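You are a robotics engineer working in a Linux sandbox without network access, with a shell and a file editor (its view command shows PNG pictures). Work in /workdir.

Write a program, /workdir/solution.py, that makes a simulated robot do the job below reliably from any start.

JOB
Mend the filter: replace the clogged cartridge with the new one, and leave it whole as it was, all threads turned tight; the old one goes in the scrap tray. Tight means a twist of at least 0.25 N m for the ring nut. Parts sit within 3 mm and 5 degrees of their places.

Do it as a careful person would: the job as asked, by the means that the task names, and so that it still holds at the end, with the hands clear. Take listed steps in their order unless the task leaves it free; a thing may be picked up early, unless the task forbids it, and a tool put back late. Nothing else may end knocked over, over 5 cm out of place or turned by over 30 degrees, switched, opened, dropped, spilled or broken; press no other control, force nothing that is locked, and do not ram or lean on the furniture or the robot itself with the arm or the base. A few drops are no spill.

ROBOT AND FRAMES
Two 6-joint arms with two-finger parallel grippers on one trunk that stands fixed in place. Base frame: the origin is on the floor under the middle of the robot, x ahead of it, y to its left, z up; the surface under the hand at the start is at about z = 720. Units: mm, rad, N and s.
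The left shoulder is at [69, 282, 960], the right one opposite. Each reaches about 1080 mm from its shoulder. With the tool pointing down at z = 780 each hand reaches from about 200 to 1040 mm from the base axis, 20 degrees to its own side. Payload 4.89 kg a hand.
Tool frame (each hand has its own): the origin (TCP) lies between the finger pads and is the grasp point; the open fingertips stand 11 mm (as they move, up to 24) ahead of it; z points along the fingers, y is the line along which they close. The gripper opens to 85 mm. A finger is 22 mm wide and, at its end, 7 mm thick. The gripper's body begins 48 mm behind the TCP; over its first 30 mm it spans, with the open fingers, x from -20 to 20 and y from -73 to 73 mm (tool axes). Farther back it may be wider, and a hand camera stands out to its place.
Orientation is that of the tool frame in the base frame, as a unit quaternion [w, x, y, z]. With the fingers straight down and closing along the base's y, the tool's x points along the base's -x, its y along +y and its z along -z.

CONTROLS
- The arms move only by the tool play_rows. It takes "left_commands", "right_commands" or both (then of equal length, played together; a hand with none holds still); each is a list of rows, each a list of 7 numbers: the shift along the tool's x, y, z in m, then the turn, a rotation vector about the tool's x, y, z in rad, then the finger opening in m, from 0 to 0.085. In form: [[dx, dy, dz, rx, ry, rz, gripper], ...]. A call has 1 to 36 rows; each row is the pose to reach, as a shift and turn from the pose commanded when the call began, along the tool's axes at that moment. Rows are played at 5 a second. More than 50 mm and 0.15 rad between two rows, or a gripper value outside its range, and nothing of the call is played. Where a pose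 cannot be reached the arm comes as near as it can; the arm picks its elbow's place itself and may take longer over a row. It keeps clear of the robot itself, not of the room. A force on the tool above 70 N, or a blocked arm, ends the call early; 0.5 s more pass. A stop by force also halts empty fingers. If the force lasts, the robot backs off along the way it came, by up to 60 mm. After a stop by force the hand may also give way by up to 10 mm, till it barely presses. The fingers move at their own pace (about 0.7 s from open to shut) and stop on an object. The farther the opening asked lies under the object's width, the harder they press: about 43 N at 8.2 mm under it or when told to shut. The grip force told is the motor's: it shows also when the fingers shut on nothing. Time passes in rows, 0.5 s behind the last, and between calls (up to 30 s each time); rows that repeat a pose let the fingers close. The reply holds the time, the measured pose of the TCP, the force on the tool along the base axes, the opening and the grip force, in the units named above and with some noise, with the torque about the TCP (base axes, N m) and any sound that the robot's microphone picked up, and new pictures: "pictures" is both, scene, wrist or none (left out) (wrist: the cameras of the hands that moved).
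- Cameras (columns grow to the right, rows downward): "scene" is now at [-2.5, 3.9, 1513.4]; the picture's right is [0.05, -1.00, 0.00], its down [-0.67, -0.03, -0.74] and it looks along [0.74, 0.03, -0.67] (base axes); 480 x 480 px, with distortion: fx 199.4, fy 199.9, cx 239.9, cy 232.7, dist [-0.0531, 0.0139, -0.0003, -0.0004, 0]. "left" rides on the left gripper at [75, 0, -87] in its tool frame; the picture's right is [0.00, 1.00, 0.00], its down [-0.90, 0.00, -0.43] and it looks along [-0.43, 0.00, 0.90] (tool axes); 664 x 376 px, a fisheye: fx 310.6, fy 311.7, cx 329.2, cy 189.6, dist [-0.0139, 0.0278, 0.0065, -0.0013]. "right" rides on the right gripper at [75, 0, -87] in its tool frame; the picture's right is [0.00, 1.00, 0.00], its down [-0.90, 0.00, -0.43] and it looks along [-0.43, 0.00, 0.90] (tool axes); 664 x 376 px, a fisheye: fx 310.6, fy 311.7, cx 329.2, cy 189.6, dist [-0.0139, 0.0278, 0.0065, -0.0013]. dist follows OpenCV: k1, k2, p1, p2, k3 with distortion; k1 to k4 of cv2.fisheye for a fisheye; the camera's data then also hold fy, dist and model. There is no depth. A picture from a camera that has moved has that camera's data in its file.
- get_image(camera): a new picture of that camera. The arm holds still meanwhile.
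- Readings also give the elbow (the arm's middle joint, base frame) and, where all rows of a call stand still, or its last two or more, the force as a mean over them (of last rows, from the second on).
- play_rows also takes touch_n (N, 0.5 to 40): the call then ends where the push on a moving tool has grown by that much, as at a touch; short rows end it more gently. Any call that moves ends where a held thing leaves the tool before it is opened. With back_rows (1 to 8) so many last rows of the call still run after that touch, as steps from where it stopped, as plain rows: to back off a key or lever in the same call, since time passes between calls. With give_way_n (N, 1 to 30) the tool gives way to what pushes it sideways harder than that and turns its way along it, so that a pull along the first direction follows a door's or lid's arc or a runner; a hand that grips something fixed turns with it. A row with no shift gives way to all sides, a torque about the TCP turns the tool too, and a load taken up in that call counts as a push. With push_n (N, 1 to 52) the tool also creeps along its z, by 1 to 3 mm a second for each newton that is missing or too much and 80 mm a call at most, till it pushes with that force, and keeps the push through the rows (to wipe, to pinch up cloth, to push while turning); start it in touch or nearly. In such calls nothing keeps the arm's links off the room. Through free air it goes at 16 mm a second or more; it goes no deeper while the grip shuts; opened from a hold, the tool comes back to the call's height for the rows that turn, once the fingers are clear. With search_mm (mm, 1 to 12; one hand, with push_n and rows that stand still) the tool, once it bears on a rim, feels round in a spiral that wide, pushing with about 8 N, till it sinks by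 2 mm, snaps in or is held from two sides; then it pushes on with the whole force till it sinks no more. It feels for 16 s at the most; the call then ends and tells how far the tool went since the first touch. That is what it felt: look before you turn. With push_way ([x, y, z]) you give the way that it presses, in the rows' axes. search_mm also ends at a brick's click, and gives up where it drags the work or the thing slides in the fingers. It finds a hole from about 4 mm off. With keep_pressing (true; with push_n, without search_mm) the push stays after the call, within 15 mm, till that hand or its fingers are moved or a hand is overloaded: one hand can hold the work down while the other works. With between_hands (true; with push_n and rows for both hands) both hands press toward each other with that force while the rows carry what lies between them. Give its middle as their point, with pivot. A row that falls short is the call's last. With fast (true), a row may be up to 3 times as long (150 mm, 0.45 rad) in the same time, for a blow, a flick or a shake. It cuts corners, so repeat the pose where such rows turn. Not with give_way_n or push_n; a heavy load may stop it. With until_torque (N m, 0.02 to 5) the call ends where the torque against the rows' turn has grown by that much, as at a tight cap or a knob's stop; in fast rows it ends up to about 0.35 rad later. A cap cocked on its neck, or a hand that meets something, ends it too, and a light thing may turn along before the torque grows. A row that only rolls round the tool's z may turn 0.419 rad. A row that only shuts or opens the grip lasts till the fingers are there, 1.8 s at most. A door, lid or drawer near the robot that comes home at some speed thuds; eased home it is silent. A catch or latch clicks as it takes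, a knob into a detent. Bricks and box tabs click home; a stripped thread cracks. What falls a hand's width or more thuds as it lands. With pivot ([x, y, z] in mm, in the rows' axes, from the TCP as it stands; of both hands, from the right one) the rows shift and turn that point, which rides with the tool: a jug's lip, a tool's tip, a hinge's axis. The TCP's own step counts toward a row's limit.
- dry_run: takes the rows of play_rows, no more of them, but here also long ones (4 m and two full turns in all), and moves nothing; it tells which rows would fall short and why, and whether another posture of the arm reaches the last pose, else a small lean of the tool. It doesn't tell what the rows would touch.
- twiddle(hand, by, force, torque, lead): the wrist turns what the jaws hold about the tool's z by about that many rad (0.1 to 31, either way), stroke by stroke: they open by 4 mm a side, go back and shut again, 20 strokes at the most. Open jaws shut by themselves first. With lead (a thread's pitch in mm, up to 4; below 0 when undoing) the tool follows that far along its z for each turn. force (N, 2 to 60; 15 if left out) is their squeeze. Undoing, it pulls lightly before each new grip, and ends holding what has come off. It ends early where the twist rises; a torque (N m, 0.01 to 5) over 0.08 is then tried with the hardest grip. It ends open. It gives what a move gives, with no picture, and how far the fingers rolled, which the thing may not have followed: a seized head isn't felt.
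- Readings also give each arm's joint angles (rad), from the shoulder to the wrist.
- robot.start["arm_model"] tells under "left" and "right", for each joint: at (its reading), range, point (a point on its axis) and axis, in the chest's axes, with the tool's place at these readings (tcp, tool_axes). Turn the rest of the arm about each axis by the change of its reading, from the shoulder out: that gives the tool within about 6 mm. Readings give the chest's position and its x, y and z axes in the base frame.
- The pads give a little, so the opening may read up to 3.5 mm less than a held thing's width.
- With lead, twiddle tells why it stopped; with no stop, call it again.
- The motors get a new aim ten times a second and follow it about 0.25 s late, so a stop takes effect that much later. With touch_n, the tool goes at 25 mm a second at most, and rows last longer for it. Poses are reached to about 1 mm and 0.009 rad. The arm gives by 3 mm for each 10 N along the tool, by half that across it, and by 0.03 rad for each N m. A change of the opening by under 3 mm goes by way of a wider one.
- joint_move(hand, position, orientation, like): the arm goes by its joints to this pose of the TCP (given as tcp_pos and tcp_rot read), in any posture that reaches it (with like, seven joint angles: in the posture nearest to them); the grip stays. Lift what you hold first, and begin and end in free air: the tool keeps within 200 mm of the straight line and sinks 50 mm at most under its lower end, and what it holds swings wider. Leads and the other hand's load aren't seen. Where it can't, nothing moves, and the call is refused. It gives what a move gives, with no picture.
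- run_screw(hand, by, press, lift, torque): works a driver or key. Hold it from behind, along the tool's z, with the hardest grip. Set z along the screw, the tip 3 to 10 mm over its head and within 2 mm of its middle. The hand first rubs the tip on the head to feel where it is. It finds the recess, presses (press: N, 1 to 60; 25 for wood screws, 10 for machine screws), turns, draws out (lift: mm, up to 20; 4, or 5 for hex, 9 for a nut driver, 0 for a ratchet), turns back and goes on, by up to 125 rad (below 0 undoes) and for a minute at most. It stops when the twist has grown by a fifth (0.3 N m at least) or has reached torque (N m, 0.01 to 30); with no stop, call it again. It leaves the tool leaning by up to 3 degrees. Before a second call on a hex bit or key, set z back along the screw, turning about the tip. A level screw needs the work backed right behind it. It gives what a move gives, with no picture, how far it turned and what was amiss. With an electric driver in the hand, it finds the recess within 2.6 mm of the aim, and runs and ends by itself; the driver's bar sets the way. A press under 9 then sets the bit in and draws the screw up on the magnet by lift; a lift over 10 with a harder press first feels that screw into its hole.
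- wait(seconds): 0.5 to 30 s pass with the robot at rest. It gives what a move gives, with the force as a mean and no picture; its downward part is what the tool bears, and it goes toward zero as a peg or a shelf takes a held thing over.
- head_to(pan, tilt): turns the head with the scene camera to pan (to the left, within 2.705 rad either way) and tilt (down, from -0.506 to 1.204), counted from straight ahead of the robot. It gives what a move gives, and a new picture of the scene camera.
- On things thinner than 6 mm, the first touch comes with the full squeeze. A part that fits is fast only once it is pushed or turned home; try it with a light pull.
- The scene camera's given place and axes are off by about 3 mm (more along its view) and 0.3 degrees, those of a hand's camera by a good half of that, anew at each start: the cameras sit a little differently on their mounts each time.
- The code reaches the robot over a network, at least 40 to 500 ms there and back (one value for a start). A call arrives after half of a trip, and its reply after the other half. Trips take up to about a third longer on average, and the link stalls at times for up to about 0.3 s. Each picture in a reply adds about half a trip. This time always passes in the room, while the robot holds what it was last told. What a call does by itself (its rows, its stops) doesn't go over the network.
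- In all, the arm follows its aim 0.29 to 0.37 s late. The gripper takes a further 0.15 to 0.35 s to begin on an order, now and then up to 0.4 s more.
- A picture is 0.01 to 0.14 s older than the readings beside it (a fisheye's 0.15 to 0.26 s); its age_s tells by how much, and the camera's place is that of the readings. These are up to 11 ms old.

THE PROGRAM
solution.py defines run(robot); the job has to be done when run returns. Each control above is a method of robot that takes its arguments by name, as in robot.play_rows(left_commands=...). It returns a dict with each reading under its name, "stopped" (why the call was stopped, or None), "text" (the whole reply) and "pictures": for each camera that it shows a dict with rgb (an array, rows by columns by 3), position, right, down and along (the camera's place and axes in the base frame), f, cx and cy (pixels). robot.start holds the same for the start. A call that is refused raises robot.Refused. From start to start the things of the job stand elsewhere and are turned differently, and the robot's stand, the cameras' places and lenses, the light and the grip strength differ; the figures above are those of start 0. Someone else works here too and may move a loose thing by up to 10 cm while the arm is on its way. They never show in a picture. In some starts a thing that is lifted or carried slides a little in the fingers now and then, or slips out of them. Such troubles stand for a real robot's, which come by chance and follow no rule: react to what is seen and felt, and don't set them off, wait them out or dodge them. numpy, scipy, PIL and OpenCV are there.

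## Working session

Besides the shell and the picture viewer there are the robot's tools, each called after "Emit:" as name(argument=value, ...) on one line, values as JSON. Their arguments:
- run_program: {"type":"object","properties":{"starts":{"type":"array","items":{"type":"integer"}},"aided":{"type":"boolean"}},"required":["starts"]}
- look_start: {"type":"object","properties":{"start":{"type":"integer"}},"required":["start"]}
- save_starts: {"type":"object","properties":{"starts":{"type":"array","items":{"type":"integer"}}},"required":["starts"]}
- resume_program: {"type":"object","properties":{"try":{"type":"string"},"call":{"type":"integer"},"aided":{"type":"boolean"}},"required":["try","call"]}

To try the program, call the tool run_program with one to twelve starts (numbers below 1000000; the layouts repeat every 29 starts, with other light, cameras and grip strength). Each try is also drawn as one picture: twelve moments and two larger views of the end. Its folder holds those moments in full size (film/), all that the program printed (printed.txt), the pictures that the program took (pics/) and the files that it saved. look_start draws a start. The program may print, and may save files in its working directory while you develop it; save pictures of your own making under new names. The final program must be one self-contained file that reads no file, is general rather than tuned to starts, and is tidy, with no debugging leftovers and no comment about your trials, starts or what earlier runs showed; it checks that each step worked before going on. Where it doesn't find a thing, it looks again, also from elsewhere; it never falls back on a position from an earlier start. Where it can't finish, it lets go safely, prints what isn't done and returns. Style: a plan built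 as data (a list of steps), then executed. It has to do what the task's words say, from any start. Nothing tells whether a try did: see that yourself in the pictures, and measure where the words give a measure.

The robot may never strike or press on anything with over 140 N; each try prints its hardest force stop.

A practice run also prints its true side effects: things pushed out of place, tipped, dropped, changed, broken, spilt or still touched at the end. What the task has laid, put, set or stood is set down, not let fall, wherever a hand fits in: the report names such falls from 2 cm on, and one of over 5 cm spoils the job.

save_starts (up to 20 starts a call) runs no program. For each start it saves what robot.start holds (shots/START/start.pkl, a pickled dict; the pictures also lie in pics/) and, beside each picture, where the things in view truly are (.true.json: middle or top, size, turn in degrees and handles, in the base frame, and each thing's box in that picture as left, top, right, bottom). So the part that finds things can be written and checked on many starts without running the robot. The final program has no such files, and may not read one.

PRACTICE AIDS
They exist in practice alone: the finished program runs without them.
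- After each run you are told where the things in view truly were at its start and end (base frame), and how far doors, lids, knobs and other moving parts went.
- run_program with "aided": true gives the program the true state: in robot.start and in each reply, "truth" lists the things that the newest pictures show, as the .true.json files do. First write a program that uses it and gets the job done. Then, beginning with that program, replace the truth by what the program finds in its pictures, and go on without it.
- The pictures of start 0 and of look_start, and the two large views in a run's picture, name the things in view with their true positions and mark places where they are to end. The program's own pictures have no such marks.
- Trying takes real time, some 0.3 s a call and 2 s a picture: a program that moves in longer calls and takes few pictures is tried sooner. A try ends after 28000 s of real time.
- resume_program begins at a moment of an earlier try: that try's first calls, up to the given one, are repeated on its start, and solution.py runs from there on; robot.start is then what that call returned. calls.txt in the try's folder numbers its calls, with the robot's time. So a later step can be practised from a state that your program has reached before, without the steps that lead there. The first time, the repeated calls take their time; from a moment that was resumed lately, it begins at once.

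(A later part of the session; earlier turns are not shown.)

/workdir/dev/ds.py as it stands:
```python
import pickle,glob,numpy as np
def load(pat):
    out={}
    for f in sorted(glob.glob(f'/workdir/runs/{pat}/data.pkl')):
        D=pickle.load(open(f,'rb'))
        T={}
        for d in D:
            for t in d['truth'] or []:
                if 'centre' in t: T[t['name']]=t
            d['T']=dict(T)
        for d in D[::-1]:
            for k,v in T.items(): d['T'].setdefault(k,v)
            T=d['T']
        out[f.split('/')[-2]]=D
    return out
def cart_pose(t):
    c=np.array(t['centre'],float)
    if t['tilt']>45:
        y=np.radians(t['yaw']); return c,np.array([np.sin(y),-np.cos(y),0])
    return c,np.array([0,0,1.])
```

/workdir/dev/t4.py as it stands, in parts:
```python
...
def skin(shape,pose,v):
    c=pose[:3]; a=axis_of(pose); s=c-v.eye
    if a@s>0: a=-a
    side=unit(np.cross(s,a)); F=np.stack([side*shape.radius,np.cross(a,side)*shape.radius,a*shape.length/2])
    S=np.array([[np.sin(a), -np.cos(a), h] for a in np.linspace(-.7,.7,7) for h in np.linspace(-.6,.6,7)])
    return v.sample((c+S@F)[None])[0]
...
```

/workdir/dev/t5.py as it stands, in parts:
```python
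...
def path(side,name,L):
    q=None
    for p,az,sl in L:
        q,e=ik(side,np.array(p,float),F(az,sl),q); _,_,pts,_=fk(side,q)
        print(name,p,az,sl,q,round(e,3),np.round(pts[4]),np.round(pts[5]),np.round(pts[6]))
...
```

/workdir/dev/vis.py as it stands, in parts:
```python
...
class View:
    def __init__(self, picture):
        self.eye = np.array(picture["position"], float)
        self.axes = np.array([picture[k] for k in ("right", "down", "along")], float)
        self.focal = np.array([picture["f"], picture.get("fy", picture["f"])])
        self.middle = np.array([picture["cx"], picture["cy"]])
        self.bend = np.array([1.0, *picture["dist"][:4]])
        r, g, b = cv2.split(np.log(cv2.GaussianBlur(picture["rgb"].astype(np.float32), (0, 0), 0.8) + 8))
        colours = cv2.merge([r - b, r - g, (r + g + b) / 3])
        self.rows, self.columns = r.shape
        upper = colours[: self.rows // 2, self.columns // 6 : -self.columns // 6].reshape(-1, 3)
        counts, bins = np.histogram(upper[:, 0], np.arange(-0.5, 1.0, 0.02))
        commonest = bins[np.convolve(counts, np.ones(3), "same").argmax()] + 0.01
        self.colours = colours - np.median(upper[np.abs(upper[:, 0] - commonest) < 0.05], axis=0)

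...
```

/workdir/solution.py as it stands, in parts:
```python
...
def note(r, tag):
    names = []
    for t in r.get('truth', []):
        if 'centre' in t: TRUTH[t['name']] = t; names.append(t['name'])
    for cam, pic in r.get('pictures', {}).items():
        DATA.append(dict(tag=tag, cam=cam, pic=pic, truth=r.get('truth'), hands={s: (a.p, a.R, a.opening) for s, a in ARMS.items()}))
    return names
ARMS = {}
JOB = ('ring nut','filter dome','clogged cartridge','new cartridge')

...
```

```bash
cd /workdir && cat > dev/sol.py <<'E'
"""Mend the filter: open it, swap the clogged cartridge for the new one, and close it tight.

Things are found by fitting cylinders to pictures of the hand cameras; the filter's axis and
the seat of each part are then felt. Lengths are in mm, angles in rad, places in the base frame.
"""
from itertools import product
from typing import Callable, NamedTuple

import cv2
import numpy as np
from scipy.spatial.transform import Rotation

# Heights of the work
TABLE = 720.0
TRAY_FLOOR = TABLE + 4
SOCKET = TABLE + 46  # foot of a cartridge that is home
SEAT = TABLE + 50  # foot of the dome on the filter
NUT_DOWN = TABLE + 49.5  # middle of the nut, screwed down

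# The ring nut: the dome bars a grip from above, so the hand turns it aslant, stroke by stroke
THREAD = 19.0  # turn from the thread's start to the seat
LEAD = 2.5 / (2 * np.pi)
NUT_SLANT = np.radians(52)
STROKE_LOW, STROKE_HIGH = 0.35, 1.45
NUT_OPEN, NUT_FIRM, NUT_HARD = 70, 49, 44
TIGHT = 0.5  # N m, twice what is asked

# The hands
FINGERTIP = 24.0  # ahead of the TCP, fingers shut
TRAVEL_Z = TABLE + 175
SURVEY_Z = TABLE + 240
REST = (430, 430, TABLE + 280)  # y counts toward the hand's own side, as in VIEWPOINTS
VIEWPOINTS = [(610, 160), (470, 300), (620, 380), (470, 60), (620, -60), (470, -200), (350, 300), (350, 0)]
BENCH_LOW, BENCH_HIGH = np.array([280, -540]), np.array([740, 540])
DOWNWARD = (0.0, 0.0, 0.0)
TRIES = 5

UP = np.array([0.0, 0.0, 1.0])
TOOL_DOWN = np.diag([-1.0, 1.0, -1.0])


class Setback(Exception):
    """A step did not work out this time."""


def check(holds, trouble):
    if not holds:
        raise Setback(trouble)


# ---------------------------------------------------------------- geometry


def at(xy, z):
    xy = np.asarray(xy, float)[..., :2]
    return np.concatenate([xy, np.full_like(xy[..., :1], z)], axis=-1)


def unit(v):
    return v / (np.linalg.norm(v, axis=-1, keepdims=True) + 1e-9)


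def apart(a, b):
    """Distance as seen from above."""
    return np.linalg.norm(np.asarray(a)[..., :2] - np.asarray(b)[..., :2], axis=-1)


def grid(middle, half, step):
    return np.stack(np.meshgrid(*(np.arange(m - h, m + h + 1, step) for m, h in zip(middle, half))), axis=-1)


def on_bench(places):
    return np.all((places[..., :2] > BENCH_LOW) & (places[..., :2] < BENCH_HIGH), axis=-1)


def tool_axes(angles):
    """Axes of a downward tool that is given a heading, a forward slant and a sideways lean."""
    heading, slant, lean = angles
    return Rotation.from_euler("ZYX", [heading, -slant, lean]).as_matrix() @ TOOL_DOWN


def axis_of(pose):
    """A pose is x, y, z of a cylinder's middle, then the heading and the rise of its axis."""
    heading, rise = pose[..., 3], pose[..., 4]
    return np.stack([np.cos(rise) * np.cos(heading), np.cos(rise) * np.sin(heading), np.sin(rise)], axis=-1)


def stands(pose):
    return pose[4] > 0


# ---------------------------------------------------------------- seeing
# A colour is (warmth, redness, lightness): logarithms, counted from those of the table.


def ramp(value, zero, one):
    return np.clip((value - zero) / (one - zero), 0.0, 1.0)


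def is_blue(c):
    return ramp(c[..., 0], -0.5, -1.0)


def is_grey(c):
    return ramp(c[..., 0], -0.03, -0.06) * ramp(c[..., 0], -0.21, -0.17) * ramp(c[..., 2], -1.2, -0.9)


def is_brown(c):
    return ramp(c[..., 0], 0.05, 0.15) * ramp(c[..., 1], 0.6, 0.4) * ramp(c[..., 2], -0.4, -0.7)


def is_red(c):
    return c[..., 1] > 0.45


def is_table(c):
    return (np.abs(c[..., 0]) < 0.07) & (np.abs(c[..., 2]) < 0.7)


def any_edge(inner, outer):
    return np.tanh(np.linalg.norm((inner - outer) / [0.1, 0.3, 0.35], axis=-1))


def blue_edge(inner, outer):
    return 1.5 * (is_blue(inner) - is_blue(outer))


class Part(NamedTuple):
    name: str
    radius: float  # of the cylinder by which the part is known
    length: float
    skin: Callable  # how well a colour suits that cylinder
    edge: Callable  # how well two colours suit the sides of its outline
    rests: list  # (z, heading, rise) in which it may be found
    width: float  # where it is gripped
    height: float


SPIGOT, BODY = 12.0, 57.0
STANDING = [(z + SPIGOT + BODY / 2, 0, np.pi / 2) for z in (TABLE, TABLE + 8, TABLE + 16, SOCKET, SOCKET + 8)]
LYING = [(z + 14, k * np.pi / 12, 0) for z in (TABLE, TABLE + 9) for k in range(12)]
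NUT_RESTS = [(z, 0, np.pi / 2) for z in (TABLE + 9.5, NUT_DOWN, NUT_DOWN + 8, NUT_DOWN + 16)]
DOME = Part("dome with its ring nut", 27.3, 16.0, is_blue, blue_edge, NUT_RESTS, 40.5, 84.0)
NEW = Part("new cartridge", 14.0, BODY, is_grey, any_edge, STANDING + LYING, 28.0, SPIGOT + BODY)
OLD = NEW._replace(name="clogged cartridge", skin=is_brown)
LIKELY, SURE = 0.45, 0.5


def rim(angles, end):
    return [([np.cos(a), np.sin(a), end], [-np.sin(a), np.cos(a), 0]) for a in angles]


# Points on a unit cylinder whose end +z and side -y face the camera
OUTLINE, TANGENTS = np.array(
    rim(np.linspace(0, 2 * np.pi, 16, endpoint=False), 1)
    + rim(np.linspace(1.1 * np.pi, 1.9 * np.pi, 7), -1)
    + [([side, 0, h], [0, 0, side]) for side in (-1, 1) for h in np.linspace(-0.85, 0.85, 6)]
).transpose(1, 0, 2)
SKIN = np.array([[np.sin(a), -np.cos(a), h] for a in (-0.7, 0, 0.7) for h in (-0.6, -0.2, 0.2, 0.6)])


class View:
    """A picture of a hand's fisheye camera."""

    def __init__(self, picture, correction):
        self.eye = np.array(picture["position"]) + correction
        self.axes = np.array([picture[k] for k in ("right", "down", "along")])
        self.focal = np.array([picture["f"], picture["fy"]])
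        self.middle = np.array([picture["cx"], picture["cy"]])
        self.bend = [*picture["dist"][::-1], 1.0]
        r, g, b = cv2.split(np.log(cv2.GaussianBlur(picture["rgb"].astype(np.float32), (0, 0), 0.8) + 8))
        self.rows, self.columns = r.shape
        colours = cv2.merge([r - b, r - g, (r + g + b) / 3])
        upper = colours[: self.rows // 2, self.columns // 6 : -self.columns // 6].reshape(-1, 3)
        counts, bins = np.histogram(upper[:, 0], np.arange(-0.5, 1.0, 0.02))
        commonest = bins[np.convolve(counts, np.ones(3), "same").argmax()] + 0.01
        self.colours = colours - np.median(upper[np.abs(upper[:, 0] - commonest) < 0.05], axis=0)

    def project(self, points):
        q = (points - self.eye) @ self.axes.T
        off = np.hypot(q[..., 0], q[..., 1]) + 1e-9
        angle = np.arctan2(off, q[..., 2])
        return q[..., :2] * (angle * np.polyval(self.bend, angle**2) / off)[..., None] * self.focal + self.middle

    def shows(self, points):
        """Whether points lie well inside the picture and clear of the fingers."""
        column, row = np.moveaxis(self.project(points), -1, 0)
        return (np.abs(column / self.columns - 0.5) < 0.42) & (row > 5) & (row < 0.62 * self.rows)

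    def sample(self, points):
        """Colours at a two-dimensional array of points."""
        pixels = self.project(points).astype(np.float32)
        return cv2.remap(self.colours, pixels, None, cv2.INTER_LINEAR, borderValue=(0, 0, -3))

    def likeness(self, part, poses, reach):
        """How well the part in each pose explains the picture, its outline judged within reach."""
        middles, axes = poses[:, :3], axis_of(poses)
        sight = middles - self.eye
        axes = np.where((axes * sight).sum(axis=1, keepdims=True) > 0, -axes, axes)
        side = unit(np.cross(sight, axes))
        frames = np.stack([side * part.radius, np.cross(axes, side) * part.radius, axes * part.length / 2], axis=1)
        scores = part.skin(self.sample(middles[:, None] + SKIN @ frames)).mean(axis=1)
        keep = scores > 0.4
        if keep.any():
            points = middles[keep, None] + OUTLINE @ frames[keep]
            outward = reach * unit(np.cross(points - self.eye, TANGENTS @ frames[keep]))
            scores[keep] *= part.edge(self.sample(points - outward), self.sample(points + outward)).mean(axis=1)
        return scores * keep


def best_of(part, poses, views, reach):
    scores = np.mean([view.likeness(part, poses, reach) for view in views], axis=0)
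    return scores.max(), poses[scores.argmax()]


def refine(part, pose, views):
    """Climb to the best pose nearby; a lying cartridge's axis is made to point away from its red O-ring."""
    shifts = product((-1, 0, 1), (-1, 0, 1), (-1, 0, 1), (0,) if stands(pose) else (-0.04, 0, 0.04), (0,))
    shifts = np.array(list(shifts))
    for size, reach in ((3, 2.5), (2, 2), (2, 2), (1, 1.5), (1, 1.2), (0.5, 1.2), (0.5, 1.2), (0.25, 1.2)):
        score, pose = best_of(part, pose + size * shifts, views, reach)
    if part is NEW and not stands(pose):
        along = np.outer((-1, 1), BODY / 2 + np.arange(2, SPIGOT))[..., None]
        spigots = pose[:3] + 7 * UP + along * axis_of(pose)
        behind, ahead = np.max([view.sample(spigots)[..., 1].max(axis=1) for view in views], axis=0)
        pose[3] = (pose[3] + np.pi * (ahead > behind) + np.pi) % (2 * np.pi) - np.pi
        score *= 0.5 + 0.5 * ramp(abs(ahead - behind), 0.03, 0.08)
    return score, pose


def fit(part, views, middle, half):
    """The part's likeliest pose in a stretch of the bench, with its score."""
    places = grid(middle, half, 4).reshape(-1, 2)
    places = places[on_bench(places)]
    guesses = []
    for rest in part.rests:
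        poses = np.hstack([places, np.tile(rest, (len(places), 1))])
        poses = poses[np.all([view.shows(poses[:, :3]) for view in views], axis=0)]
        if len(poses):
            guesses.append(best_of(part, poses, views, 3))
    guesses.sort(key=lambda guess: -guess[0])
    return max((refine(part, pose, views) for _, pose in guesses[:6]), key=lambda f: f[0], default=(0, None))


def floor_plan(view, z, test):
    """Places under the camera, 4 mm apart, and a mask of those whose colour passes the test."""
    places = grid(view.eye[:2] + (60, 0), (170, 280), 4)
    points = at(places, z)
    return places, (test(view.sample(points)) & view.shows(points)).astype(np.uint8)


def room_in(mask):
    return 4 * cv2.distanceTransform(np.pad(mask, 1), cv2.DIST_L2, 5)[1:-1, 1:-1]


def tray_in(view):
    """Middle of the red patch that is wide enough to be the tray, or None."""
    places, red = floor_plan(view, TABLE + 15, is_red)
    for contour in cv2.findContours(red, cv2.RETR_EXTERNAL, cv2.CHAIN_APPROX_SIMPLE)[0]:
        patch = cv2.fillConvexPoly(np.zeros_like(red), cv2.convexHull(contour), 1)
        if room_in(patch).max() > 36 and red[patch > 0].mean() > 0.5:
            return places[patch > 0].mean(axis=0)
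    return None


# ---------------------------------------------------------------- moving


class Load(NamedTuple):
    part: Part
    foot: np.ndarray  # lower end of its axis, in the tool's frame
    axis: np.ndarray


class Arm:
    def __init__(self, robot, side):
        self.robot, self.side = robot, side
        self.own_side = 1 if side == "left" else -1
        self.camera_error = np.zeros(3)  # in the tool's frame
        self.load = None
        self.read(robot.start, 0.0)
        self.grip = min(self.opening, 85.0)

    def read(self, reply, near_heading):
        self.position, self.force, self.moment, quaternion, self.opening = (
            np.array(reply[f"{self.side}_{name}"]) for name in ("tcp_pos", "force", "moment", "tcp_rot", "opening")
        )
        self.axes = Rotation.from_quat(np.roll(quaternion, -1)).as_matrix()
        heading, pitch, lean = Rotation.from_matrix(self.axes @ TOOL_DOWN).as_euler("ZYX")
        heading += 2 * np.pi * np.round((near_heading - heading) / (2 * np.pi))
        self.angles = np.array([heading, -pitch, lean])

    def commanded(self):
        """Where the arm is aiming: the measured place, less what it gives under a force."""
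        if np.linalg.norm(self.force) < 2.5:
            return self.position
        return self.position - self.axes @ ([0.15, 0.15, 0.3] * (self.axes.T @ self.force))

    def move(self, *stops, grip=None, step=40.0, turn=0.13, look=False, **guard):
        """Set the grip, then pass through (place, angles) stops. Tells whether a guard ended the move."""
        poses = [np.r_[self.commanded(), self.angles]]
        origin, axes = poses[0][:3], self.axes
        for place, angles in stops:
            start, change = poses[-1], np.r_[place, angles] - poses[-1]
            count = int(max(np.linalg.norm(change[:3]) / step, np.linalg.norm(change[3:]) / turn)) + 1
            poses += [start + change * (k + 1) / count for k in range(count)]
        poses += [poses[-1]] * (2 if look or "push_n" in guard else 1)
        if grip is None or grip == self.grip:
            del poses[0]
        else:
            self.grip = grip
        stopped = None
        while poses and not stopped:
            batch, poses = poses[:22], poses[22:]
            rows = [
                [*(pose[:3] - origin) @ axes / 1000, *Rotation.from_matrix(axes.T @ tool_axes(pose[3:])).as_rotvec(), self.grip / 1000]
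                for pose in batch
            ]
            extra = {"pictures": "wrist"} if look and not poses else {}
            self.reply = self.robot.play_rows(**{f"{self.side}_commands": np.array(rows).tolist()}, **guard, **extra)
            self.read(self.reply, (batch[0][3] + batch[-1][3]) / 2)
            origin, axes, stopped = batch[-1][:3], tool_axes(batch[-1][3:]), self.reply["stopped"]
        if self.load and ("left the tool" in (stopped or "") or self.opening < self.load.part.width - 4):
            name, self.load = self.load.part.name, None
            raise Setback(f"the {name} slipped from the fingers")
        if not guard:
            check(not stopped, f"the {self.side} hand was stopped: {stopped}")
            check(np.linalg.norm(self.position - origin) < 12, f"the {self.side} hand fell short")
        return bool(stopped)

    def shift(self, rise, **options):
        return self.move((self.commanded() + rise * UP, self.angles), **options)

    def travel(self, place, angles, level=TRAVEL_Z, **options):
        """Go up to the level, across, and down to the place."""
        up = (at(self.position, max(self.position[2], level)), self.angles)
        across = (at(place, max(place[2], level)), angles)
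        self.move(up, across, (place, angles), **options)

    def settle(self, place, angles):
        for _ in range(3):
            if apart(self.position, place) > 0.9:
                self.move((place, angles))

    def view(self):
        return View(self.reply["pictures"][self.side], self.axes @ self.camera_error)

    def look_from(self, xy, z):
        self.travel(at(xy, z), DOWNWARD, look=True, grip=None if self.load else 85)
        return self.view()

    def viewpoints(self, *first):
        return [*first, *(np.array([x, y * self.own_side]) for x, y in VIEWPOINTS)]

    def rest(self):
        place = np.array(REST) * (1, self.own_side, 1)
        if np.linalg.norm(self.position - place) > 20:
            self.travel(place, DOWNWARD)

    def placing(self, xy, floor, angles):
        """Place of the TCP that has the load's middle over xy and its lowest point on the floor."""
        axes = tool_axes(angles)
        tilt = (axes @ self.load.axis)[:2]
        foot = at(xy[:2] - tilt * self.load.part.height / 2, floor + np.linalg.norm(tilt) * self.load.part.width / 2)
        return foot - axes @ self.load.foot

    def release(self):
        width, self.load = self.load.part.width, None
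        self.move(grip=width + 22)
        self.move((at(self.position, TRAVEL_Z), self.angles))


# ---------------------------------------------------------------- the job


class Job:
    def __init__(self, robot):
        self.left, self.right = Arm(robot, "left"), Arm(robot, "right")
        self.last_seen = {}  # part's name -> place
        self.sightings = {}  # arm -> where its camera first saw the nut
        self.axis = None
        self.tray = None
        self.turned = THREAD  # how far the nut is on its thread
        self.headroom = SEAT + DOME.height + 15  # what is carried passes above this

    # Finding

    def use(self, arm):
        (self.left if arm is self.right else self.right).rest()
        return arm

    def inspect(self, arm, part, near):
        """The part's pose from two close views around a place, or None."""
        for _ in range(3):
            x = min(near[0] - 15, BENCH_HIGH[0] - 55)
            views = [arm.look_from((x, near[1] + side), TRAVEL_Z) for side in (-40, 40)]
            score, pose = fit(part, views, near[:2], (110, 110))
            if score < LIKELY:
                return None
            if apart(pose, near) < 25:
                return pose if score > SURE else None
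            near = pose
        return None

    def find(self, arm, part):
        pose = self.inspect(arm, part, self.last_seen[part.name]) if part.name in self.last_seen else None
        for place in arm.viewpoints():
            if pose is None:
                score, guess = fit(part, [arm.look_from(place, SURVEY_Z)], place - (20, 0), (150, 240))
                pose = self.inspect(arm, part, guess) if score > LIKELY else None
        check(pose is not None, f"the {part.name} is nowhere to be seen")
        self.last_seen[part.name] = pose[:2]
        return pose

    def find_tray(self):
        arm = self.use(self.right)
        for place in arm.viewpoints(*([] if self.tray is None else [self.tray])):
            for _ in range(3):
                seen = tray_in(arm.look_from(place + (15, 0), SURVEY_Z - 30))
                if seen is None:
                    break
                if apart(seen, place) < 20:
                    self.tray = seen
                    return
                place = seen
        raise Setback("the scrap tray is nowhere to be seen")

    def free_spot(self, arm):
        """A bare patch of the table, beside the filter on the arm's own side if there is one."""
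        wish = self.axis + (-160, 135 * arm.own_side)
        for place in arm.viewpoints(wish):
            places, bare = floor_plan(arm.look_from(place, SURVEY_Z), TABLE, is_table)
            spots = places[(room_in(bare) > 56) & (apart(places, self.axis) > 170) & (places[..., 0] > BENCH_LOW[0] + 80)]
            spots = spots[~self.in_sweep(spots)] if arm is self.left else spots
            if len(spots):
                return spots[apart(spots, wish).argmin()]
        raise Setback("there is no bare place on the table")

    def in_sweep(self, places):
        """Whether the hand that turns the nut would brush a cartridge there."""
        headings = np.linspace(STROKE_LOW, STROKE_HIGH, 8)
        offset = places[..., :2] - self.axis
        behind = -offset @ [np.cos(headings), np.sin(headings)]
        beside = np.abs(offset @ [-np.sin(headings), np.cos(headings)])
        return np.any((behind > -30) & (behind < 220) & (beside < 62 + 0.6 * np.clip(behind, 0, 50)), axis=-1)

    # Taking and putting

    def take(self, arm, part, pose, angles, along, ahead, gap):
        """Grip the part so far along from its foot, its axis so far ahead of the TCP, and lift it."""
        axis = axis_of(pose)
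        if part is DOME:
            foot = at(pose, SEAT if apart(pose, self.axis) < 10 else TABLE)
        else:
            foot = pose[:3] - (SPIGOT + BODY / 2) * axis
        if not stands(pose) and pose[2] < TABLE + part.radius + 4:
            foot[2] = TABLE + part.radius
        place = foot + along * axis - ahead * tool_axes(angles)[:, 2]
        arm.travel(place + 55 * UP, angles, grip=part.width + gap, look=True)
        nearby = pose + np.array(list(product((-3, 0, 3), (-3, 0, 3), (0,), (0,), (0,))))
        check(best_of(part, nearby, [arm.view()], 3)[0] > 0.3, f"the {part.name} is no longer where it was")
        arm.settle(place + 55 * UP, angles)
        arm.move((place, angles), touch_n=6)
        check(arm.position[2] < place[2] + 6, f"the fingers met something beside the {part.name}")
        arm.move(grip=part.width - 10)
        check(abs(arm.opening - part.width) < 3.5, f"the fingers missed the {part.name}")
        between_pads = np.array([1, 0, 1])
        arm.load = Load(part, (foot - arm.position) @ arm.axes * between_pads, axis @ arm.axes * between_pads)
        arm.shift(24, step=6)
        arm.shift(max(self.headroom - foot[2] - 24, 30), step=25)

    def take_dome(self):
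        self.take(self.right, DOME, self.find(self.right, DOME), DOWNWARD, 60, 0, 30)

    def take_standing(self, arm, pose):
        """From above; next to the dome, with the gripper's flat side toward it."""
        toward = self.axis - pose[:2]
        crowded = self.headroom > SEAT + DOME.height and apart(pose, self.axis) < 105
        self.take(arm, NEW, pose, (np.arctan2(toward[1], toward[0]) if crowded else 0.0, 0, 0), 52, 0, 24)

    def take_lying(self, arm, part, pose):
        """From above, by the nearer half, leaning away from whatever stands at the back of the bench."""
        heading = (pose[3] + np.pi / 2) % np.pi - np.pi / 2
        lean = -0.25 * np.sin(heading)
        self.take(arm, part, pose, (heading, 0, lean), 40 - 9 * np.tanh(5 * np.cos(pose[3])), 16, 15)

    def carry(self, arm, xy, floor, angles):
        """Bring the load to where its lowest point is just over the floor; returns the TCP's place on the floor."""
        place = arm.placing(xy, floor, angles)
        level = max(arm.placing(xy, self.headroom, a)[2] for a in (angles, arm.angles))
        arm.travel(at(place, level), angles, level, step=30)
        self.last_seen[arm.load.part.name] = xy
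        return place

    def put_down(self, arm, xy, floor, angles):
        place = self.carry(arm, xy, floor, angles)
        arm.move((place + 28 * UP, angles), step=25)
        check(arm.move((place - 12 * UP, angles), touch_n=3), f"the {arm.load.part.name} found no rest")
        arm.release()

    def put_aside(self, arm, spot):
        """Set the load on the table: upright if it is held so, else lying with its cap away from the robot."""
        x, _, z = arm.load.axis
        if abs(x) < 0.3:
            angles = DOWNWARD
        else:
            angles = (0.0 if x < 0 else -np.pi, max(-np.arcsin(-z), -np.pi / 4), 0.0)
        self.put_down(arm, spot, TABLE, angles)

    def insert(self, arm, floor, angles, force):
        """Push the upright load onto the filter, let go, and feel by its top whether it is home."""
        part = arm.load.part
        place = self.carry(arm, self.axis, floor, angles)
        arm.settle(at(place, arm.position[2]), angles)
        arm.move((place + 34 * UP, angles), step=15)
        arm.settle(place + 34 * UP, angles)
        arm.move((place + 17 * UP, angles), touch_n=4)
        arm.settle(at(place, arm.position[2]), angles)
        arm.move(push_n=force, search_mm=5, push_way=(-UP @ arm.axes).tolist())
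        check(arm.position[2] < place[2] + 9, f"the {part.name} did not go in")
        arm.release()
        home = floor + part.height + FINGERTIP
        arm.travel(at(self.axis, home + 16), DOWNWARD, grip=3)
        arm.move(push_n=force)
        proud = arm.position[2] - home
        arm.shift(20)
        check(abs(proud) < 2.5, f"the {part.name} is not home")

    def let_go(self):
        """After a setback: set down what is held, open the fingers and lift the hands clear."""
        for arm in (self.left, self.right):
            if arm.load:
                arm.shift(max(0, arm.placing(self.axis, self.headroom, arm.angles)[2] - arm.position[2]), step=20)
                self.put_aside(arm, self.free_spot(arm))
            elif arm.position[2] < TRAVEL_Z - 5:
                arm.move((at(arm.position, TRAVEL_Z), arm.angles), grip=min(max(arm.grip, arm.opening + 15), 85), step=20)

    # Turning the nut

    def at_nut(self, heading, turned):
        angles = (heading, NUT_SLANT, 0.0)
        height = NUT_DOWN + 3.5 + LEAD * (THREAD - np.clip(turned, 0, THREAD))
        return at(self.axis, height) - 10 * tool_axes(angles)[:, 2], angles

    def reach_nut(self):
        arm = self.use(self.right)
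        place, angles = self.at_nut(STROKE_HIGH, self.turned)
        arm.travel(at(place, TRAVEL_Z), angles, grip=NUT_OPEN + 8)
        arm.settle(at(place, TRAVEL_Z), angles)
        arm.move((place + 30 * UP, angles), step=20)
        check(not arm.move((place, angles), touch_n=8), "the fingers met something beside the nut")

    def leave_nut(self):
        self.right.move((at(self.right.position, TRAVEL_Z), self.right.angles), grip=NUT_OPEN, step=20)

    def stroke(self, end, grip, turn=0.12, **guard):
        """Swing the hand round the filter's axis; with the fingers shut, the nut goes along and is followed."""
        arm, start = self.right, self.right.angles[0]
        follows = grip < NUT_OPEN
        headings = np.linspace(start, end, int(abs(end - start) / turn) + 2)[1:]
        stopped = arm.move(*(self.at_nut(h, self.turned + follows * (start - h)) for h in headings), grip=grip, **guard)
        if follows:
            check(abs(arm.opening - 2 * DOME.radius) < 4, "the fingers missed the nut")
            self.turned += start - arm.angles[0]
        return stopped

    def feel_axis(self):
        """Each grip centres the hand on the nut; two of them fix its axis, and by that the cameras' errors."""
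        arm, ways, offsets = self.right, [], []
        for heading in (STROKE_HIGH, STROKE_LOW):
            self.stroke(heading, NUT_OPEN)
            arm.move(grip=NUT_FIRM)
            check(abs(arm.opening - 2 * DOME.radius) < 4, "the fingers missed the nut")
            ways.append(arm.axes[:2, 1])
            offsets.append(arm.axes[:2, 1] @ arm.position[:2])
        self.axis = np.linalg.solve(ways, offsets)
        for hand, seen in self.sightings.items():
            hand.camera_error = TOOL_DOWN @ np.clip(at(self.axis, NUT_DOWN) - seen, -6, 6)

    def nut_is_free(self):
        arm, z = self.right, self.right.position[2]
        arm.shift(4.5)
        rose, pull = arm.position[2] - z, -arm.force[2]
        arm.shift(-4.5)
        return rose > 2.5 and pull < 3

    def nut_is_tight(self):
        """Turn slowly with the hardest grip until the nut bears the twist."""
        arm = self.right
        self.stroke(STROKE_HIGH - 0.3, NUT_OPEN)
        arm.move(grip=NUT_HARD)
        stopped = self.stroke(STROKE_HIGH - 0.7, NUT_HARD, 0.022, until_torque=TIGHT)
        twist = arm.moment[2] + np.cross((arm.position - at(self.axis, 0)) / 1000, arm.force)[2]
        return stopped or twist > 0.7 * TIGHT

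    # The steps

    def find_filter(self):
        for arm in (self.right, self.left):
            self.sightings[arm] = self.find(self.use(arm), DOME)[:3]
        check(apart(*self.sightings.values()) < 12, "the two cameras disagree about the filter")
        self.axis = np.mean(list(self.sightings.values()), axis=0)[:2]
        self.last_seen[OLD.name] = self.axis

    def make_room(self):
        arm = self.use(self.left)
        if self.in_sweep(self.find(arm, NEW)):
            spot = self.free_spot(arm)
            pose = self.find(arm, NEW)
            if stands(pose):
                self.take_standing(arm, pose)
            else:
                self.take_lying(arm, NEW, pose)
            self.put_aside(arm, spot)
            check(not self.in_sweep(self.find(arm, NEW)), "the new cartridge is still in the way")

    def undo_nut(self):
        self.reach_nut()
        self.feel_axis()
        while self.turned > 0.5 or not self.nut_is_free():
            check(self.turned > -2 * THREAD, "the nut does not come off its thread")
            self.stroke(STROKE_LOW, NUT_OPEN)
            self.stroke(STROKE_HIGH, NUT_HARD)
        self.turned = 0.0
        self.leave_nut()

    def remove_dome(self):
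        arm = self.use(self.right)
        if apart(self.last_seen[DOME.name], self.axis) < 10:
            spot = self.free_spot(arm)
            self.take_dome()
            self.put_aside(arm, spot)
        check(apart(self.find(arm, DOME), self.axis) > 100, "the dome is not clear of the filter")
        self.headroom = TABLE + DOME.height + 18

    def scrap_old_cartridge(self):
        arm = self.use(self.right)
        pose = self.find(arm, OLD)
        if apart(pose, self.tray) > 62:
            if stands(pose):
                self.take(arm, OLD, pose, (0, NUT_SLANT, 0), 47, 14, 24)
            else:
                self.take_lying(arm, OLD, pose)
            self.find_tray()
            self.put_down(arm, self.tray, TRAY_FLOOR, (0, -0.5 if stands(pose) else 0, 0))
            pose = self.find(arm, OLD)
        self.find_tray()
        check(apart(pose, self.tray) <= 62, "the clogged cartridge is not in the tray")

    def fit_new_cartridge(self):
        arm = self.use(self.left)
        pose = self.find(arm, NEW)
        if not stands(pose):
            spot = self.free_spot(arm)
            self.take_lying(arm, NEW, self.find(arm, NEW))
            self.put_aside(arm, spot)
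            pose = self.find(arm, NEW)
        if stands(pose):
            self.take_standing(arm, pose)
            self.insert(arm, SOCKET, DOWNWARD, 22)
        else:
            check(abs(pose[3]) < 0.5, "the new cartridge rolled askew")
            self.take(arm, NEW, pose, (pose[3], -np.pi / 4, 0), 45, 18, 20)
            self.insert(arm, SOCKET, (0, np.pi / 4, 0), 22)

    def refit_dome(self):
        self.headroom = SOCKET + NEW.height + 25
        self.use(self.right)
        self.take_dome()
        self.insert(self.right, SEAT, DOWNWARD, 12)

    def tighten_nut(self):
        self.reach_nut()
        while True:
            check(self.turned < 2 * THREAD, "the nut turns without getting tight")
            self.stroke(STROKE_HIGH, NUT_OPEN)
            turn = 0.12 if self.turned < THREAD - 2.5 else 0.06
            if self.stroke(STROKE_LOW, NUT_FIRM, turn, until_torque=TIGHT / 2) and self.nut_is_tight():
                break
        self.leave_nut()
        if self.turned < THREAD - 3:
            self.undo_nut()
            self.refit_dome()
            raise Setback("the nut bound before it was down")

    def clear_hands(self):
        self.left.rest()
        self.right.rest()


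PLAN = [
    ("find the filter", Job.find_filter),
    ("find the new cartridge and see that it is out of the way", Job.make_room),
    ("find the scrap tray", Job.find_tray),
    ("undo the ring nut", Job.undo_nut),
    ("stand the dome and the nut aside", Job.remove_dome),
    ("lay the clogged cartridge in the scrap tray", Job.scrap_old_cartridge),
    ("push the new cartridge home", Job.fit_new_cartridge),
    ("put the dome and the nut back", Job.refit_dome),
    ("turn the ring nut tight", Job.tighten_nut),
    ("take the hands clear", Job.clear_hands),
]


def attempt(robot, job, name, action):
    """Carry out an action, letting go and beginning it anew after a setback. Tells whether it worked."""
    for count in range(TRIES):
        try:
            if count:
                job.let_go()
            action(job)
            return True
        except (Setback, robot.Refused) as trouble:
            print(f"{name}: {trouble}")
    return False


def run(robot):
    job = Job(robot)
    for index, (name, action) in enumerate(PLAN):
        if not attempt(robot, job, name, action):
            if attempt(robot, job, "let go", Job.let_go):
                attempt(robot, job, *PLAN[-1])
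            print("Not done:", "; ".join(name for name, _ in PLAN[index:]))
            return
    print("The filter is mended.")
E
cat > dev/hooks.py <<'E'


# ---- dev hooks
import pickle, traceback
_run, _fit, _best_of, _attempt, _Arm_init = run, fit, best_of, attempt, Arm.__init__
_LOG = []; _DATA = []; _T = {}; _ARMS = {}; _NOW = [0]
_NAMES = ('ring nut', 'filter dome', 'clogged cartridge', 'new cartridge', 'scrap tray', 'cartridge rack')
def _log(*a): _LOG.append(' '.join(str(x) for x in a))
def _r(v, n=1): return '(' + ','.join(f'{x:.{n}f}' for x in np.atleast_1d(v)) + ')'
def _init(self, robot, side): _Arm_init(self, robot, side); _ARMS[side] = self
Arm.__init__ = _init
def fit(part, views, middle, half):
    s, p = _fit(part, views, middle, half)
    t = _T.get({DOME.name: 'ring nut'}.get(part.name, part.name)); e = ''
    if t and p is not None:
        c = np.array(t['centre'], float) + (6 * axis_of(p) if part is not DOME else 0)
        e = 'err ' + _r(p[:3] - c)
    _log('    FIT', part.name, len(views), f'{s:.2f}', _r(p, 2) if p is not None else None, e)
    return s, p
def best_of(part, poses, views, reach):
    s, p = _best_of(part, poses, views, reach)
    if len(poses) == 9: _log('    HOVER', part.name, f'{s:.2f}', _r(p[:2] - poses[4, :2]))
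    return s, p
def attempt(robot, job, name, action):
    _log('STEP', name, 'errs', _r(job.left.camera_error), _r(job.right.camera_error), 'turned %.2f' % job.turned)
    def act(j):
        try: action(j)
        except Exception as e: _log('SETBACK', repr(e)); raise
    return _attempt(robot, job, name, act)
class _Proxy:
    def __init__(s, robot): s._r = robot; s.n = 0
    def __getattr__(s, k): return getattr(s._r, k)
    def play_rows(s, **kw):
        side = 'left' if 'left_commands' in kw else 'right'
        arm = _ARMS[side]
        asked = kw.get('pictures')
        if s.aided and arm.load and not asked: kw['pictures'] = 'wrist'
        r = s._r.play_rows(**kw); s.n += 1
        fr = [f.name for f in traceback.extract_stack()[:-1] if f.name not in ('move', 'shift', 'travel')][-2:]
        p = np.array(r[side + '_tcp_pos']); R = Rotation.from_quat(np.roll(r[side + '_tcp_rot'], -1)).as_matrix()
        a = Rotation.from_matrix(R @ TOOL_DOWN).as_euler('ZYX')
        extra = [x[:110] for x in r['text'].split('head pan, tilt')[-1].split('\n')[1:] if x.strip() and 'pics/' not in x]
        _log(f"{s.n} [{r['time']:.0f}] {side[0]} {'/'.join(fr)}", _r(p), _r(a, 2), 'F' + _r(r[side + '_force']), 'Mz', r[side + '_moment'][2], 'op', r[side + '_opening'], r[side + '_grip_force'], extra or '')
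        for t in r.get('truth') or []:
            if 'centre' in t and t['name'] in _NAMES:
                old = _T.get(t['name']); _T[t['name']] = t; c = np.array(t['centre'])
                near = np.linalg.norm(c - p) < 90
                if near and arm.load: _log('      ', t['name'], t['centre'], t['yaw'], t['tilt'], 'in tool', _r(R.T @ (c - p)))
                elif old and np.linalg.norm(c - old['centre']) > 3: _log('       CHANGED', t['name'], old['centre'], t['centre'], t['yaw'], t['tilt'])
        if asked: _DATA.append(dict(tag='/'.join(fr), cam=side, n=s.n, pic=r['pictures'].get(side), truth=r.get('truth'), err=R @ arm.camera_error))
        return r
def run(robot):
    P = _Proxy(robot); P.aided = 'truth' in robot.start
    for t in robot.start.get('truth') or []:
        if 'centre' in t: _T[t['name']] = t
    try: _run(P)
    finally:
        open('log.txt', 'w').write('\n'.join(_LOG) + '\n')
        pickle.dump(_DATA, open('data.pkl', 'wb'))
E
cat > dev/mk.sh <<'E'
cd /workdir; cat dev/sol.py dev/hooks.py $@ > solution.py; python3 -c "import ast;ast.parse(open('solution.py').read())"
E
cat > dev/t6.py <<'E'
import sys,time; sys.path.insert(0,'dev')
from ds import *; from sol import *
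np.set_printoptions(precision=2,suppress=True,linewidth=200)
for n,D in load('013*').items():
    out=[]
    T=D[-1]['T']; t0=time.time()
    for d in D:
        if d['tag']!='survey': continue
        v=View(d['pic'],0); mid=v.eye[:2]+(55,0)
        for part,name in ((NEW,'new cartridge'),(DOME,'ring nut'),(OLD,None)):
            s,p=fit(part,[v],mid,(150,240))
            ok=name and apart(p,T[name]['centre'])<14
            vis=name and v.shows(np.array(T[name]['centre'])) and np.all(np.abs(T[name]['centre'][:2]-mid)<(150,240))
            if ok: out.append(f"{part.name[0]}+{s:.2f}")
            elif s>.3 or vis: out.append(f"{part.name[0]}{'MISS' if vis else '-'}{s:.2f}@{p[0]:.0f},{p[1]:.0f},{p[2]:.0f}")
        t=tray_in(v)
        if t is not None: out.append('t%.0f'%apart(t,T['scrap tray']['centre']))
        out.append('|')
    V=[View(d['pic'],0) for d in D if d['tag']=='look']
    s,p=fit(NEW,V,np.array(T['new cartridge']['centre'][:2]),(110,110))
    print(n[-2:],' '.join(out),'close %.2f'%s,p[:3]-6*axis_of(p)-T['new cartridge']['centre'],p[3:],'%.1f'%(time.time()-t0))
E
python3 dev/t6.py
```

```text
67 c-0.36@507,-414,812 t14 | n-0.63@689,-108,819 d+0.91 c-0.37@488,-409,818 t8 | n+0.72 | n-0.53@701,-25,804 d+0.92 | n-0.45@704,141,822 | n+0.77 | close 0.77 [-0.41  0.89  3.25] [-2.11  0.  ] 4.0
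69 c-0.40@477,-418,810 t15 | n-0.65@685,-146,821 d+0.86 c-0.32@487,-421,808 t10 | n+0.71 | n+0.83 d+0.87 | n+0.59 | n+0.58 | close 0.80 [-0.5  -0.75 -0.5 ] [0.   1.57] 3.9
73 c-0.36@510,-419,807 t15 | d+0.85 c-0.32@485,-419,808 t7 | | n+0.80 d+0.88 | n+0.72 | n-0.35@548,546,804 | close 0.85 [-3.5  -0.5  -0.25] [0.   1.57] 3.4
75 n-0.30@414,-385,820 c-0.35@510,-421,811 t14 | n-0.51@604,55,808 d+0.92 t8 | | n+0.60 d+0.78 | n-0.60@606,147,805 | n-0.30@551,547,800 | close 0.68 [-1.5  0.  -3.5] [0.   1.57] 4.1
77 n-0.36@597,-6,740 t16 | n-0.47@710,24,803 d+0.86 t4 | | n+0.72 d+0.92 | n-0.47@664,135,797 | n-0.37@551,523,773 | close 0.81 [ 1.5  -0.75 -1.75] [0.   1.57] 3.8
78 n-0.32@416,-383,819 c-0.39@507,-411,814 t14 | n-0.52@730,-90,773 d+0.84 t9 | | n+0.68 d+0.89 | n+0.60 | n-0.38@548,543,809 | close 0.75 [-0.5   0.25  0.5 ] [0.   1.57] 3.5
79 n-0.31@416,-389,814 c-0.39@507,-413,812 t15 | n-0.57@714,35,804 d+0.80 c-0.32@487,-418,812 t9 | | n+0.76 d+0.93 | n+0.77 | n-0.35@555,152,822 | close 0.81 [-0.02  0.19  1.5 ] [-1.14  0.  ] 4.0
80 c-0.39@534,-420,764 t17 | n-0.54@681,-50,809 c-0.38@476,-409,737 t7 | | n+0.77 d+0.91 | n+0.71 | | close 0.81 [-2.47  0.47 -3.5 ] [-0.42  0.  ] 4.6
82 c-0.39@476,-414,811 t13 | n-0.47@719,57,813 d+0.92 c-0.33@486,-419,807 t8 | n+0.70 | n+0.75 d+0.89 | n+0.85 | n+0.76 | close 0.84 [-1.5  0.  -1.5] [0.   1.57] 3.9
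84 c-0.39@471,-411,815 t17 | n-0.50@708,55,821 d+0.81 c-0.36@483,-417,809 t6 | | n+0.84 d+0.91 | n+0.77 | n-0.37@553,545,801 | close 0.88 [ 1.    0.5  -4.75] [0.   1.57] 4.6
85 c-0.38@511,-413,812 t12 | d+0.68 c-0.35@488,-418,810 t10 | n+0.82 | n+0.77 d+0.89 | n+0.82 | n+0.78 | close 0.84 [ 1.25 -0.75 -1.25] [0.   1.57] 3.5
96 n-0.33@559,-22,811 c-0.42@477,-423,805 t16 | n-0.62@688,-107,819 d+0.89 c-0.32@485,-419,811 t7 | n+0.69 | n-0.52@692,-16,816 d+0.88 | n-0.46@738,213,784 | n+0.72 | close 0.73 [-0.84 -1.4   3.  ] [-2.13  0.  ] 4.1
```

```bash
cd /workdir && python3 - <<'E'
s=open('dev/sol.py').read()
s=s.replace('''def fit(part, views, middle, half):
    """The part's likeliest pose in a stretch of the bench, with its score."""
    places = grid(middle, half, 4).reshape(-1, 2)
    places = places[on_bench(places)]
    guesses = []
    for rest in part.rests:
        poses = np.hstack([places, np.tile(rest, (len(places), 1))])
''','''def fit(part, views, middle, half, socket):
    """The part's likeliest pose, in a stretch of the bench or in the filter's socket, with its score."""
    bench = grid(middle, half, 4).reshape(-1, 2)
    bench = bench[on_bench(bench)]
    guesses = []
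    for rest in part.rests:
        places = grid(socket, (4, 4), 4).reshape(-1, 2) if rest in IN_SOCKET else bench
        poses = np.hstack([places, np.tile(rest, (len(places), 1))])
''')
s=s.replace('''STANDING = [(z + SPIGOT + BODY / 2, 0, np.pi / 2) for z in (TABLE, TABLE + 8, TABLE + 16, SOCKET, SOCKET + 8)]
''','''STANDING = [(z + SPIGOT + BODY / 2, 0, np.pi / 2) for z in (TABLE, TABLE + 8, TABLE + 16)]
IN_SOCKET = [(z + SPIGOT + BODY / 2, 0, np.pi / 2) for z in (SOCKET, SOCKET + 8)]
''').replace("STANDING + LYING, 28.0","STANDING + IN_SOCKET + LYING, 28.0")
s=s.replace("near[:2], (110, 110))","near[:2], (110, 110), self.axis)").replace("place - (20, 0), (150, 240))","place - (20, 0), (150, 240), self.axis)")
open('dev/sol.py','w').write(s)
h=open('dev/hooks.py').read()
h=h.replace("def fit(part, views, middle, half):\n    s, p = _fit(part, views, middle, half)","def fit(part, views, *a):\n    s, p = _fit(part, views, *a)").replace("if len(poses) == 9: _log","if len(poses) == 9 and traceback.extract_stack()[-2].name == 'take': _log")
open('dev/hooks.py','w').write(h)
E
sh dev/mk.sh
```

```text
(no output)
```

Emit:
run_program(starts=[0,9], aided=true)

```text
start 0: the program ran to its end; ended at 506 s after 200 calls; force stops 0; side effects: none; picture: runs/014_start0/film.png
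truly, at the start (base frame, mm): filter dome middle [632.0, 35.0, 812.0], turned -90.0 degrees; new cartridge middle [445.0, 261.0, 754.0], turned -76.0 degrees; ring nut middle [632.0, 35.0, 769.0], turned -90.0 degrees; scrap tray top [557.0, -245.0, 724.0], turned -90.0 degrees; scrap tray middle [557.0, -245.0, 735.0], turned -90.0 degrees; cartridge rack middle [527.0, 275.0, 732.0], turned -123.0 degrees; brass stem middle [532.0, -450.0, 759.0], turned -90.0 degrees; brass stem middle [482.0, -450.0, 759.0], turned -90.0 degrees; air coupling middle [582.0, -450.0, 757.0], turned -90.0 degrees; brass stem middle [432.0, -450.0, 759.0], turned -90.0 degrees; brass stem middle [532.0, -500.0, 759.0], turned -90.0 degrees; exhaust silencer middle [582.0, -500.0, 758.0], turned -90.0 degrees; brass stem middle [482.0, -500.0, 759.0], turned -90.0 degrees; stem rack middle [507.0, -475.0, 733.0], turned -90.0 degrees; yellow lead plug middle [494.0, 569.0, 727.0], turned -146.0 degrees; brass stem middle [432.0, -500.0, 759.0], turned -90.0 degrees
truly, at the end (base frame, mm): filter dome middle [472.0, -100.0, 762.0], turned -89.0 degrees; new cartridge middle [632.0, 35.0, 801.0], turned -76.0 degrees; ring nut middle [472.0, -99.0, 729.0], turned -38.0 degrees; clogged cartridge middle [562.0, -245.0, 738.0], turned -91.0 degrees; scrap tray top [557.0, -245.0, 724.0], turned -90.0 degrees; brass stem middle [432.0, -450.0, 759.0], turned -90.0 degrees; brass stem middle [482.0, -450.0, 759.0], turned -90.0 degrees; brass stem middle [432.0, -500.0, 759.0], turned -90.0 degrees; brass stem middle [482.0, -500.0, 759.0], turned -90.0 degrees; brass stem middle [532.0, -450.0, 759.0], turned -90.0 degrees; brass stem middle [532.0, -500.0, 759.0], turned -90.0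 degrees; air coupling middle [582.0, -450.0, 757.0], turned -90.0 degrees; stem rack middle [507.0, -475.0, 733.0], turned -90.0 degrees; exhaust silencer middle [582.0, -500.0, 758.0], turned -90.0 degrees; black hose plug middle [444.0, 569.0, 727.0], turned -146.0 degrees; blue hose plug middle [394.0, 569.0, 727.0], turned -146.0 degrees
push the new cartridge home: the new cartridge is not home
push the new cartridge home: the new cartridge is not home
push the new cartridge home: the new cartridge is not home
push the new cartridge home: the new cartridge is not home
push the new cartridge home: the new cartridge is not home
Not done: push the new cartridge home; put the dome and the nut back; turn the ring nut tight; take the hands clear

start 9: the program ran to its end; ended at 529 s after 201 calls; force stops 0; side effects: none; picture: runs/014_start9/film.png
truly, at the start (base frame, mm): filter dome middle [632.0, 35.0, 812.0], turned -90.0 degrees; new cartridge middle [461.0, 273.0, 734.0], turned 149.0 degrees; ring nut middle [632.0, 35.0, 769.0], turned -90.0 degrees; scrap tray top [557.0, -245.0, 724.0], turned -90.0 degrees; scrap tray middle [557.0, -245.0, 735.0], turned -90.0 degrees; air coupling middle [582.0, -450.0, 757.0], turned -90.0 degrees; brass stem middle [532.0, -450.0, 759.0], turned -90.0 degrees; brass stem middle [482.0, -450.0, 759.0], turned -90.0 degrees; exhaust silencer middle [582.0, -500.0, 758.0], turned -90.0 degrees; brass stem middle [432.0, -450.0, 759.0], turned -90.0 degrees; cartridge rack middle [537.0, 315.0, 732.0], turned -121.0 degrees; brass stem middle [532.0, -500.0, 759.0], turned -90.0 degrees; brass stem middle [482.0, -500.0, 759.0], turned -90.0 degrees; stem rack middle [507.0, -475.0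, 733.0], turned -90.0 degrees; brass stem middle [432.0, -500.0, 759.0], turned -90.0 degrees
truly, at the end (base frame, mm): filter dome middle [470.0, -100.0, 762.0], turned -89.0 degrees; new cartridge middle [633.0, 36.0, 802.0], turned 47.0 degrees; ring nut middle [471.0, -100.0, 729.0], turned -43.0 degrees; clogged cartridge middle [561.0, -236.0, 738.0], turned -90.0 degrees; scrap tray top [557.0, -245.0, 724.0], turned -90.0 degrees; brass stem middle [432.0, -450.0, 759.0], turned -90.0 degrees; brass stem middle [482.0, -450.0, 759.0], turned -90.0 degrees; brass stem middle [432.0, -500.0, 759.0], turned -90.0 degrees; brass stem middle [482.0, -500.0, 759.0], turned -90.0 degrees; brass stem middle [532.0, -450.0, 759.0], turned -90.0 degrees; brass stem middle [532.0, -500.0, 759.0], turned -90.0 degrees; stem rack middle [507.0, -475.0, 733.0], turned -90.0 degrees; air coupling middle [582.0, -450.0, 757.0], turned -90.0 degrees; exhaust silencer middle [582.0, -500.0, 758.0], turned -90.0 degrees; black hose plug middle [444.0, 569.0, 727.0], turned -146.0 degrees; blue hose plug middle [394.0, 569.0, 727.0], turned -146.0 degrees
push the new cartridge home: the new cartridge is no longer where it was
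push the new cartridge home: the new cartridge is not home
push the new cartridge home: the new cartridge is not home
push the new cartridge home: the new cartridge is not home
push the new cartridge home: the new cartridge is not home
Not done: push the new cartridge home; put the dome and the nut back; turn the ring nut tight; take the hands clear
```

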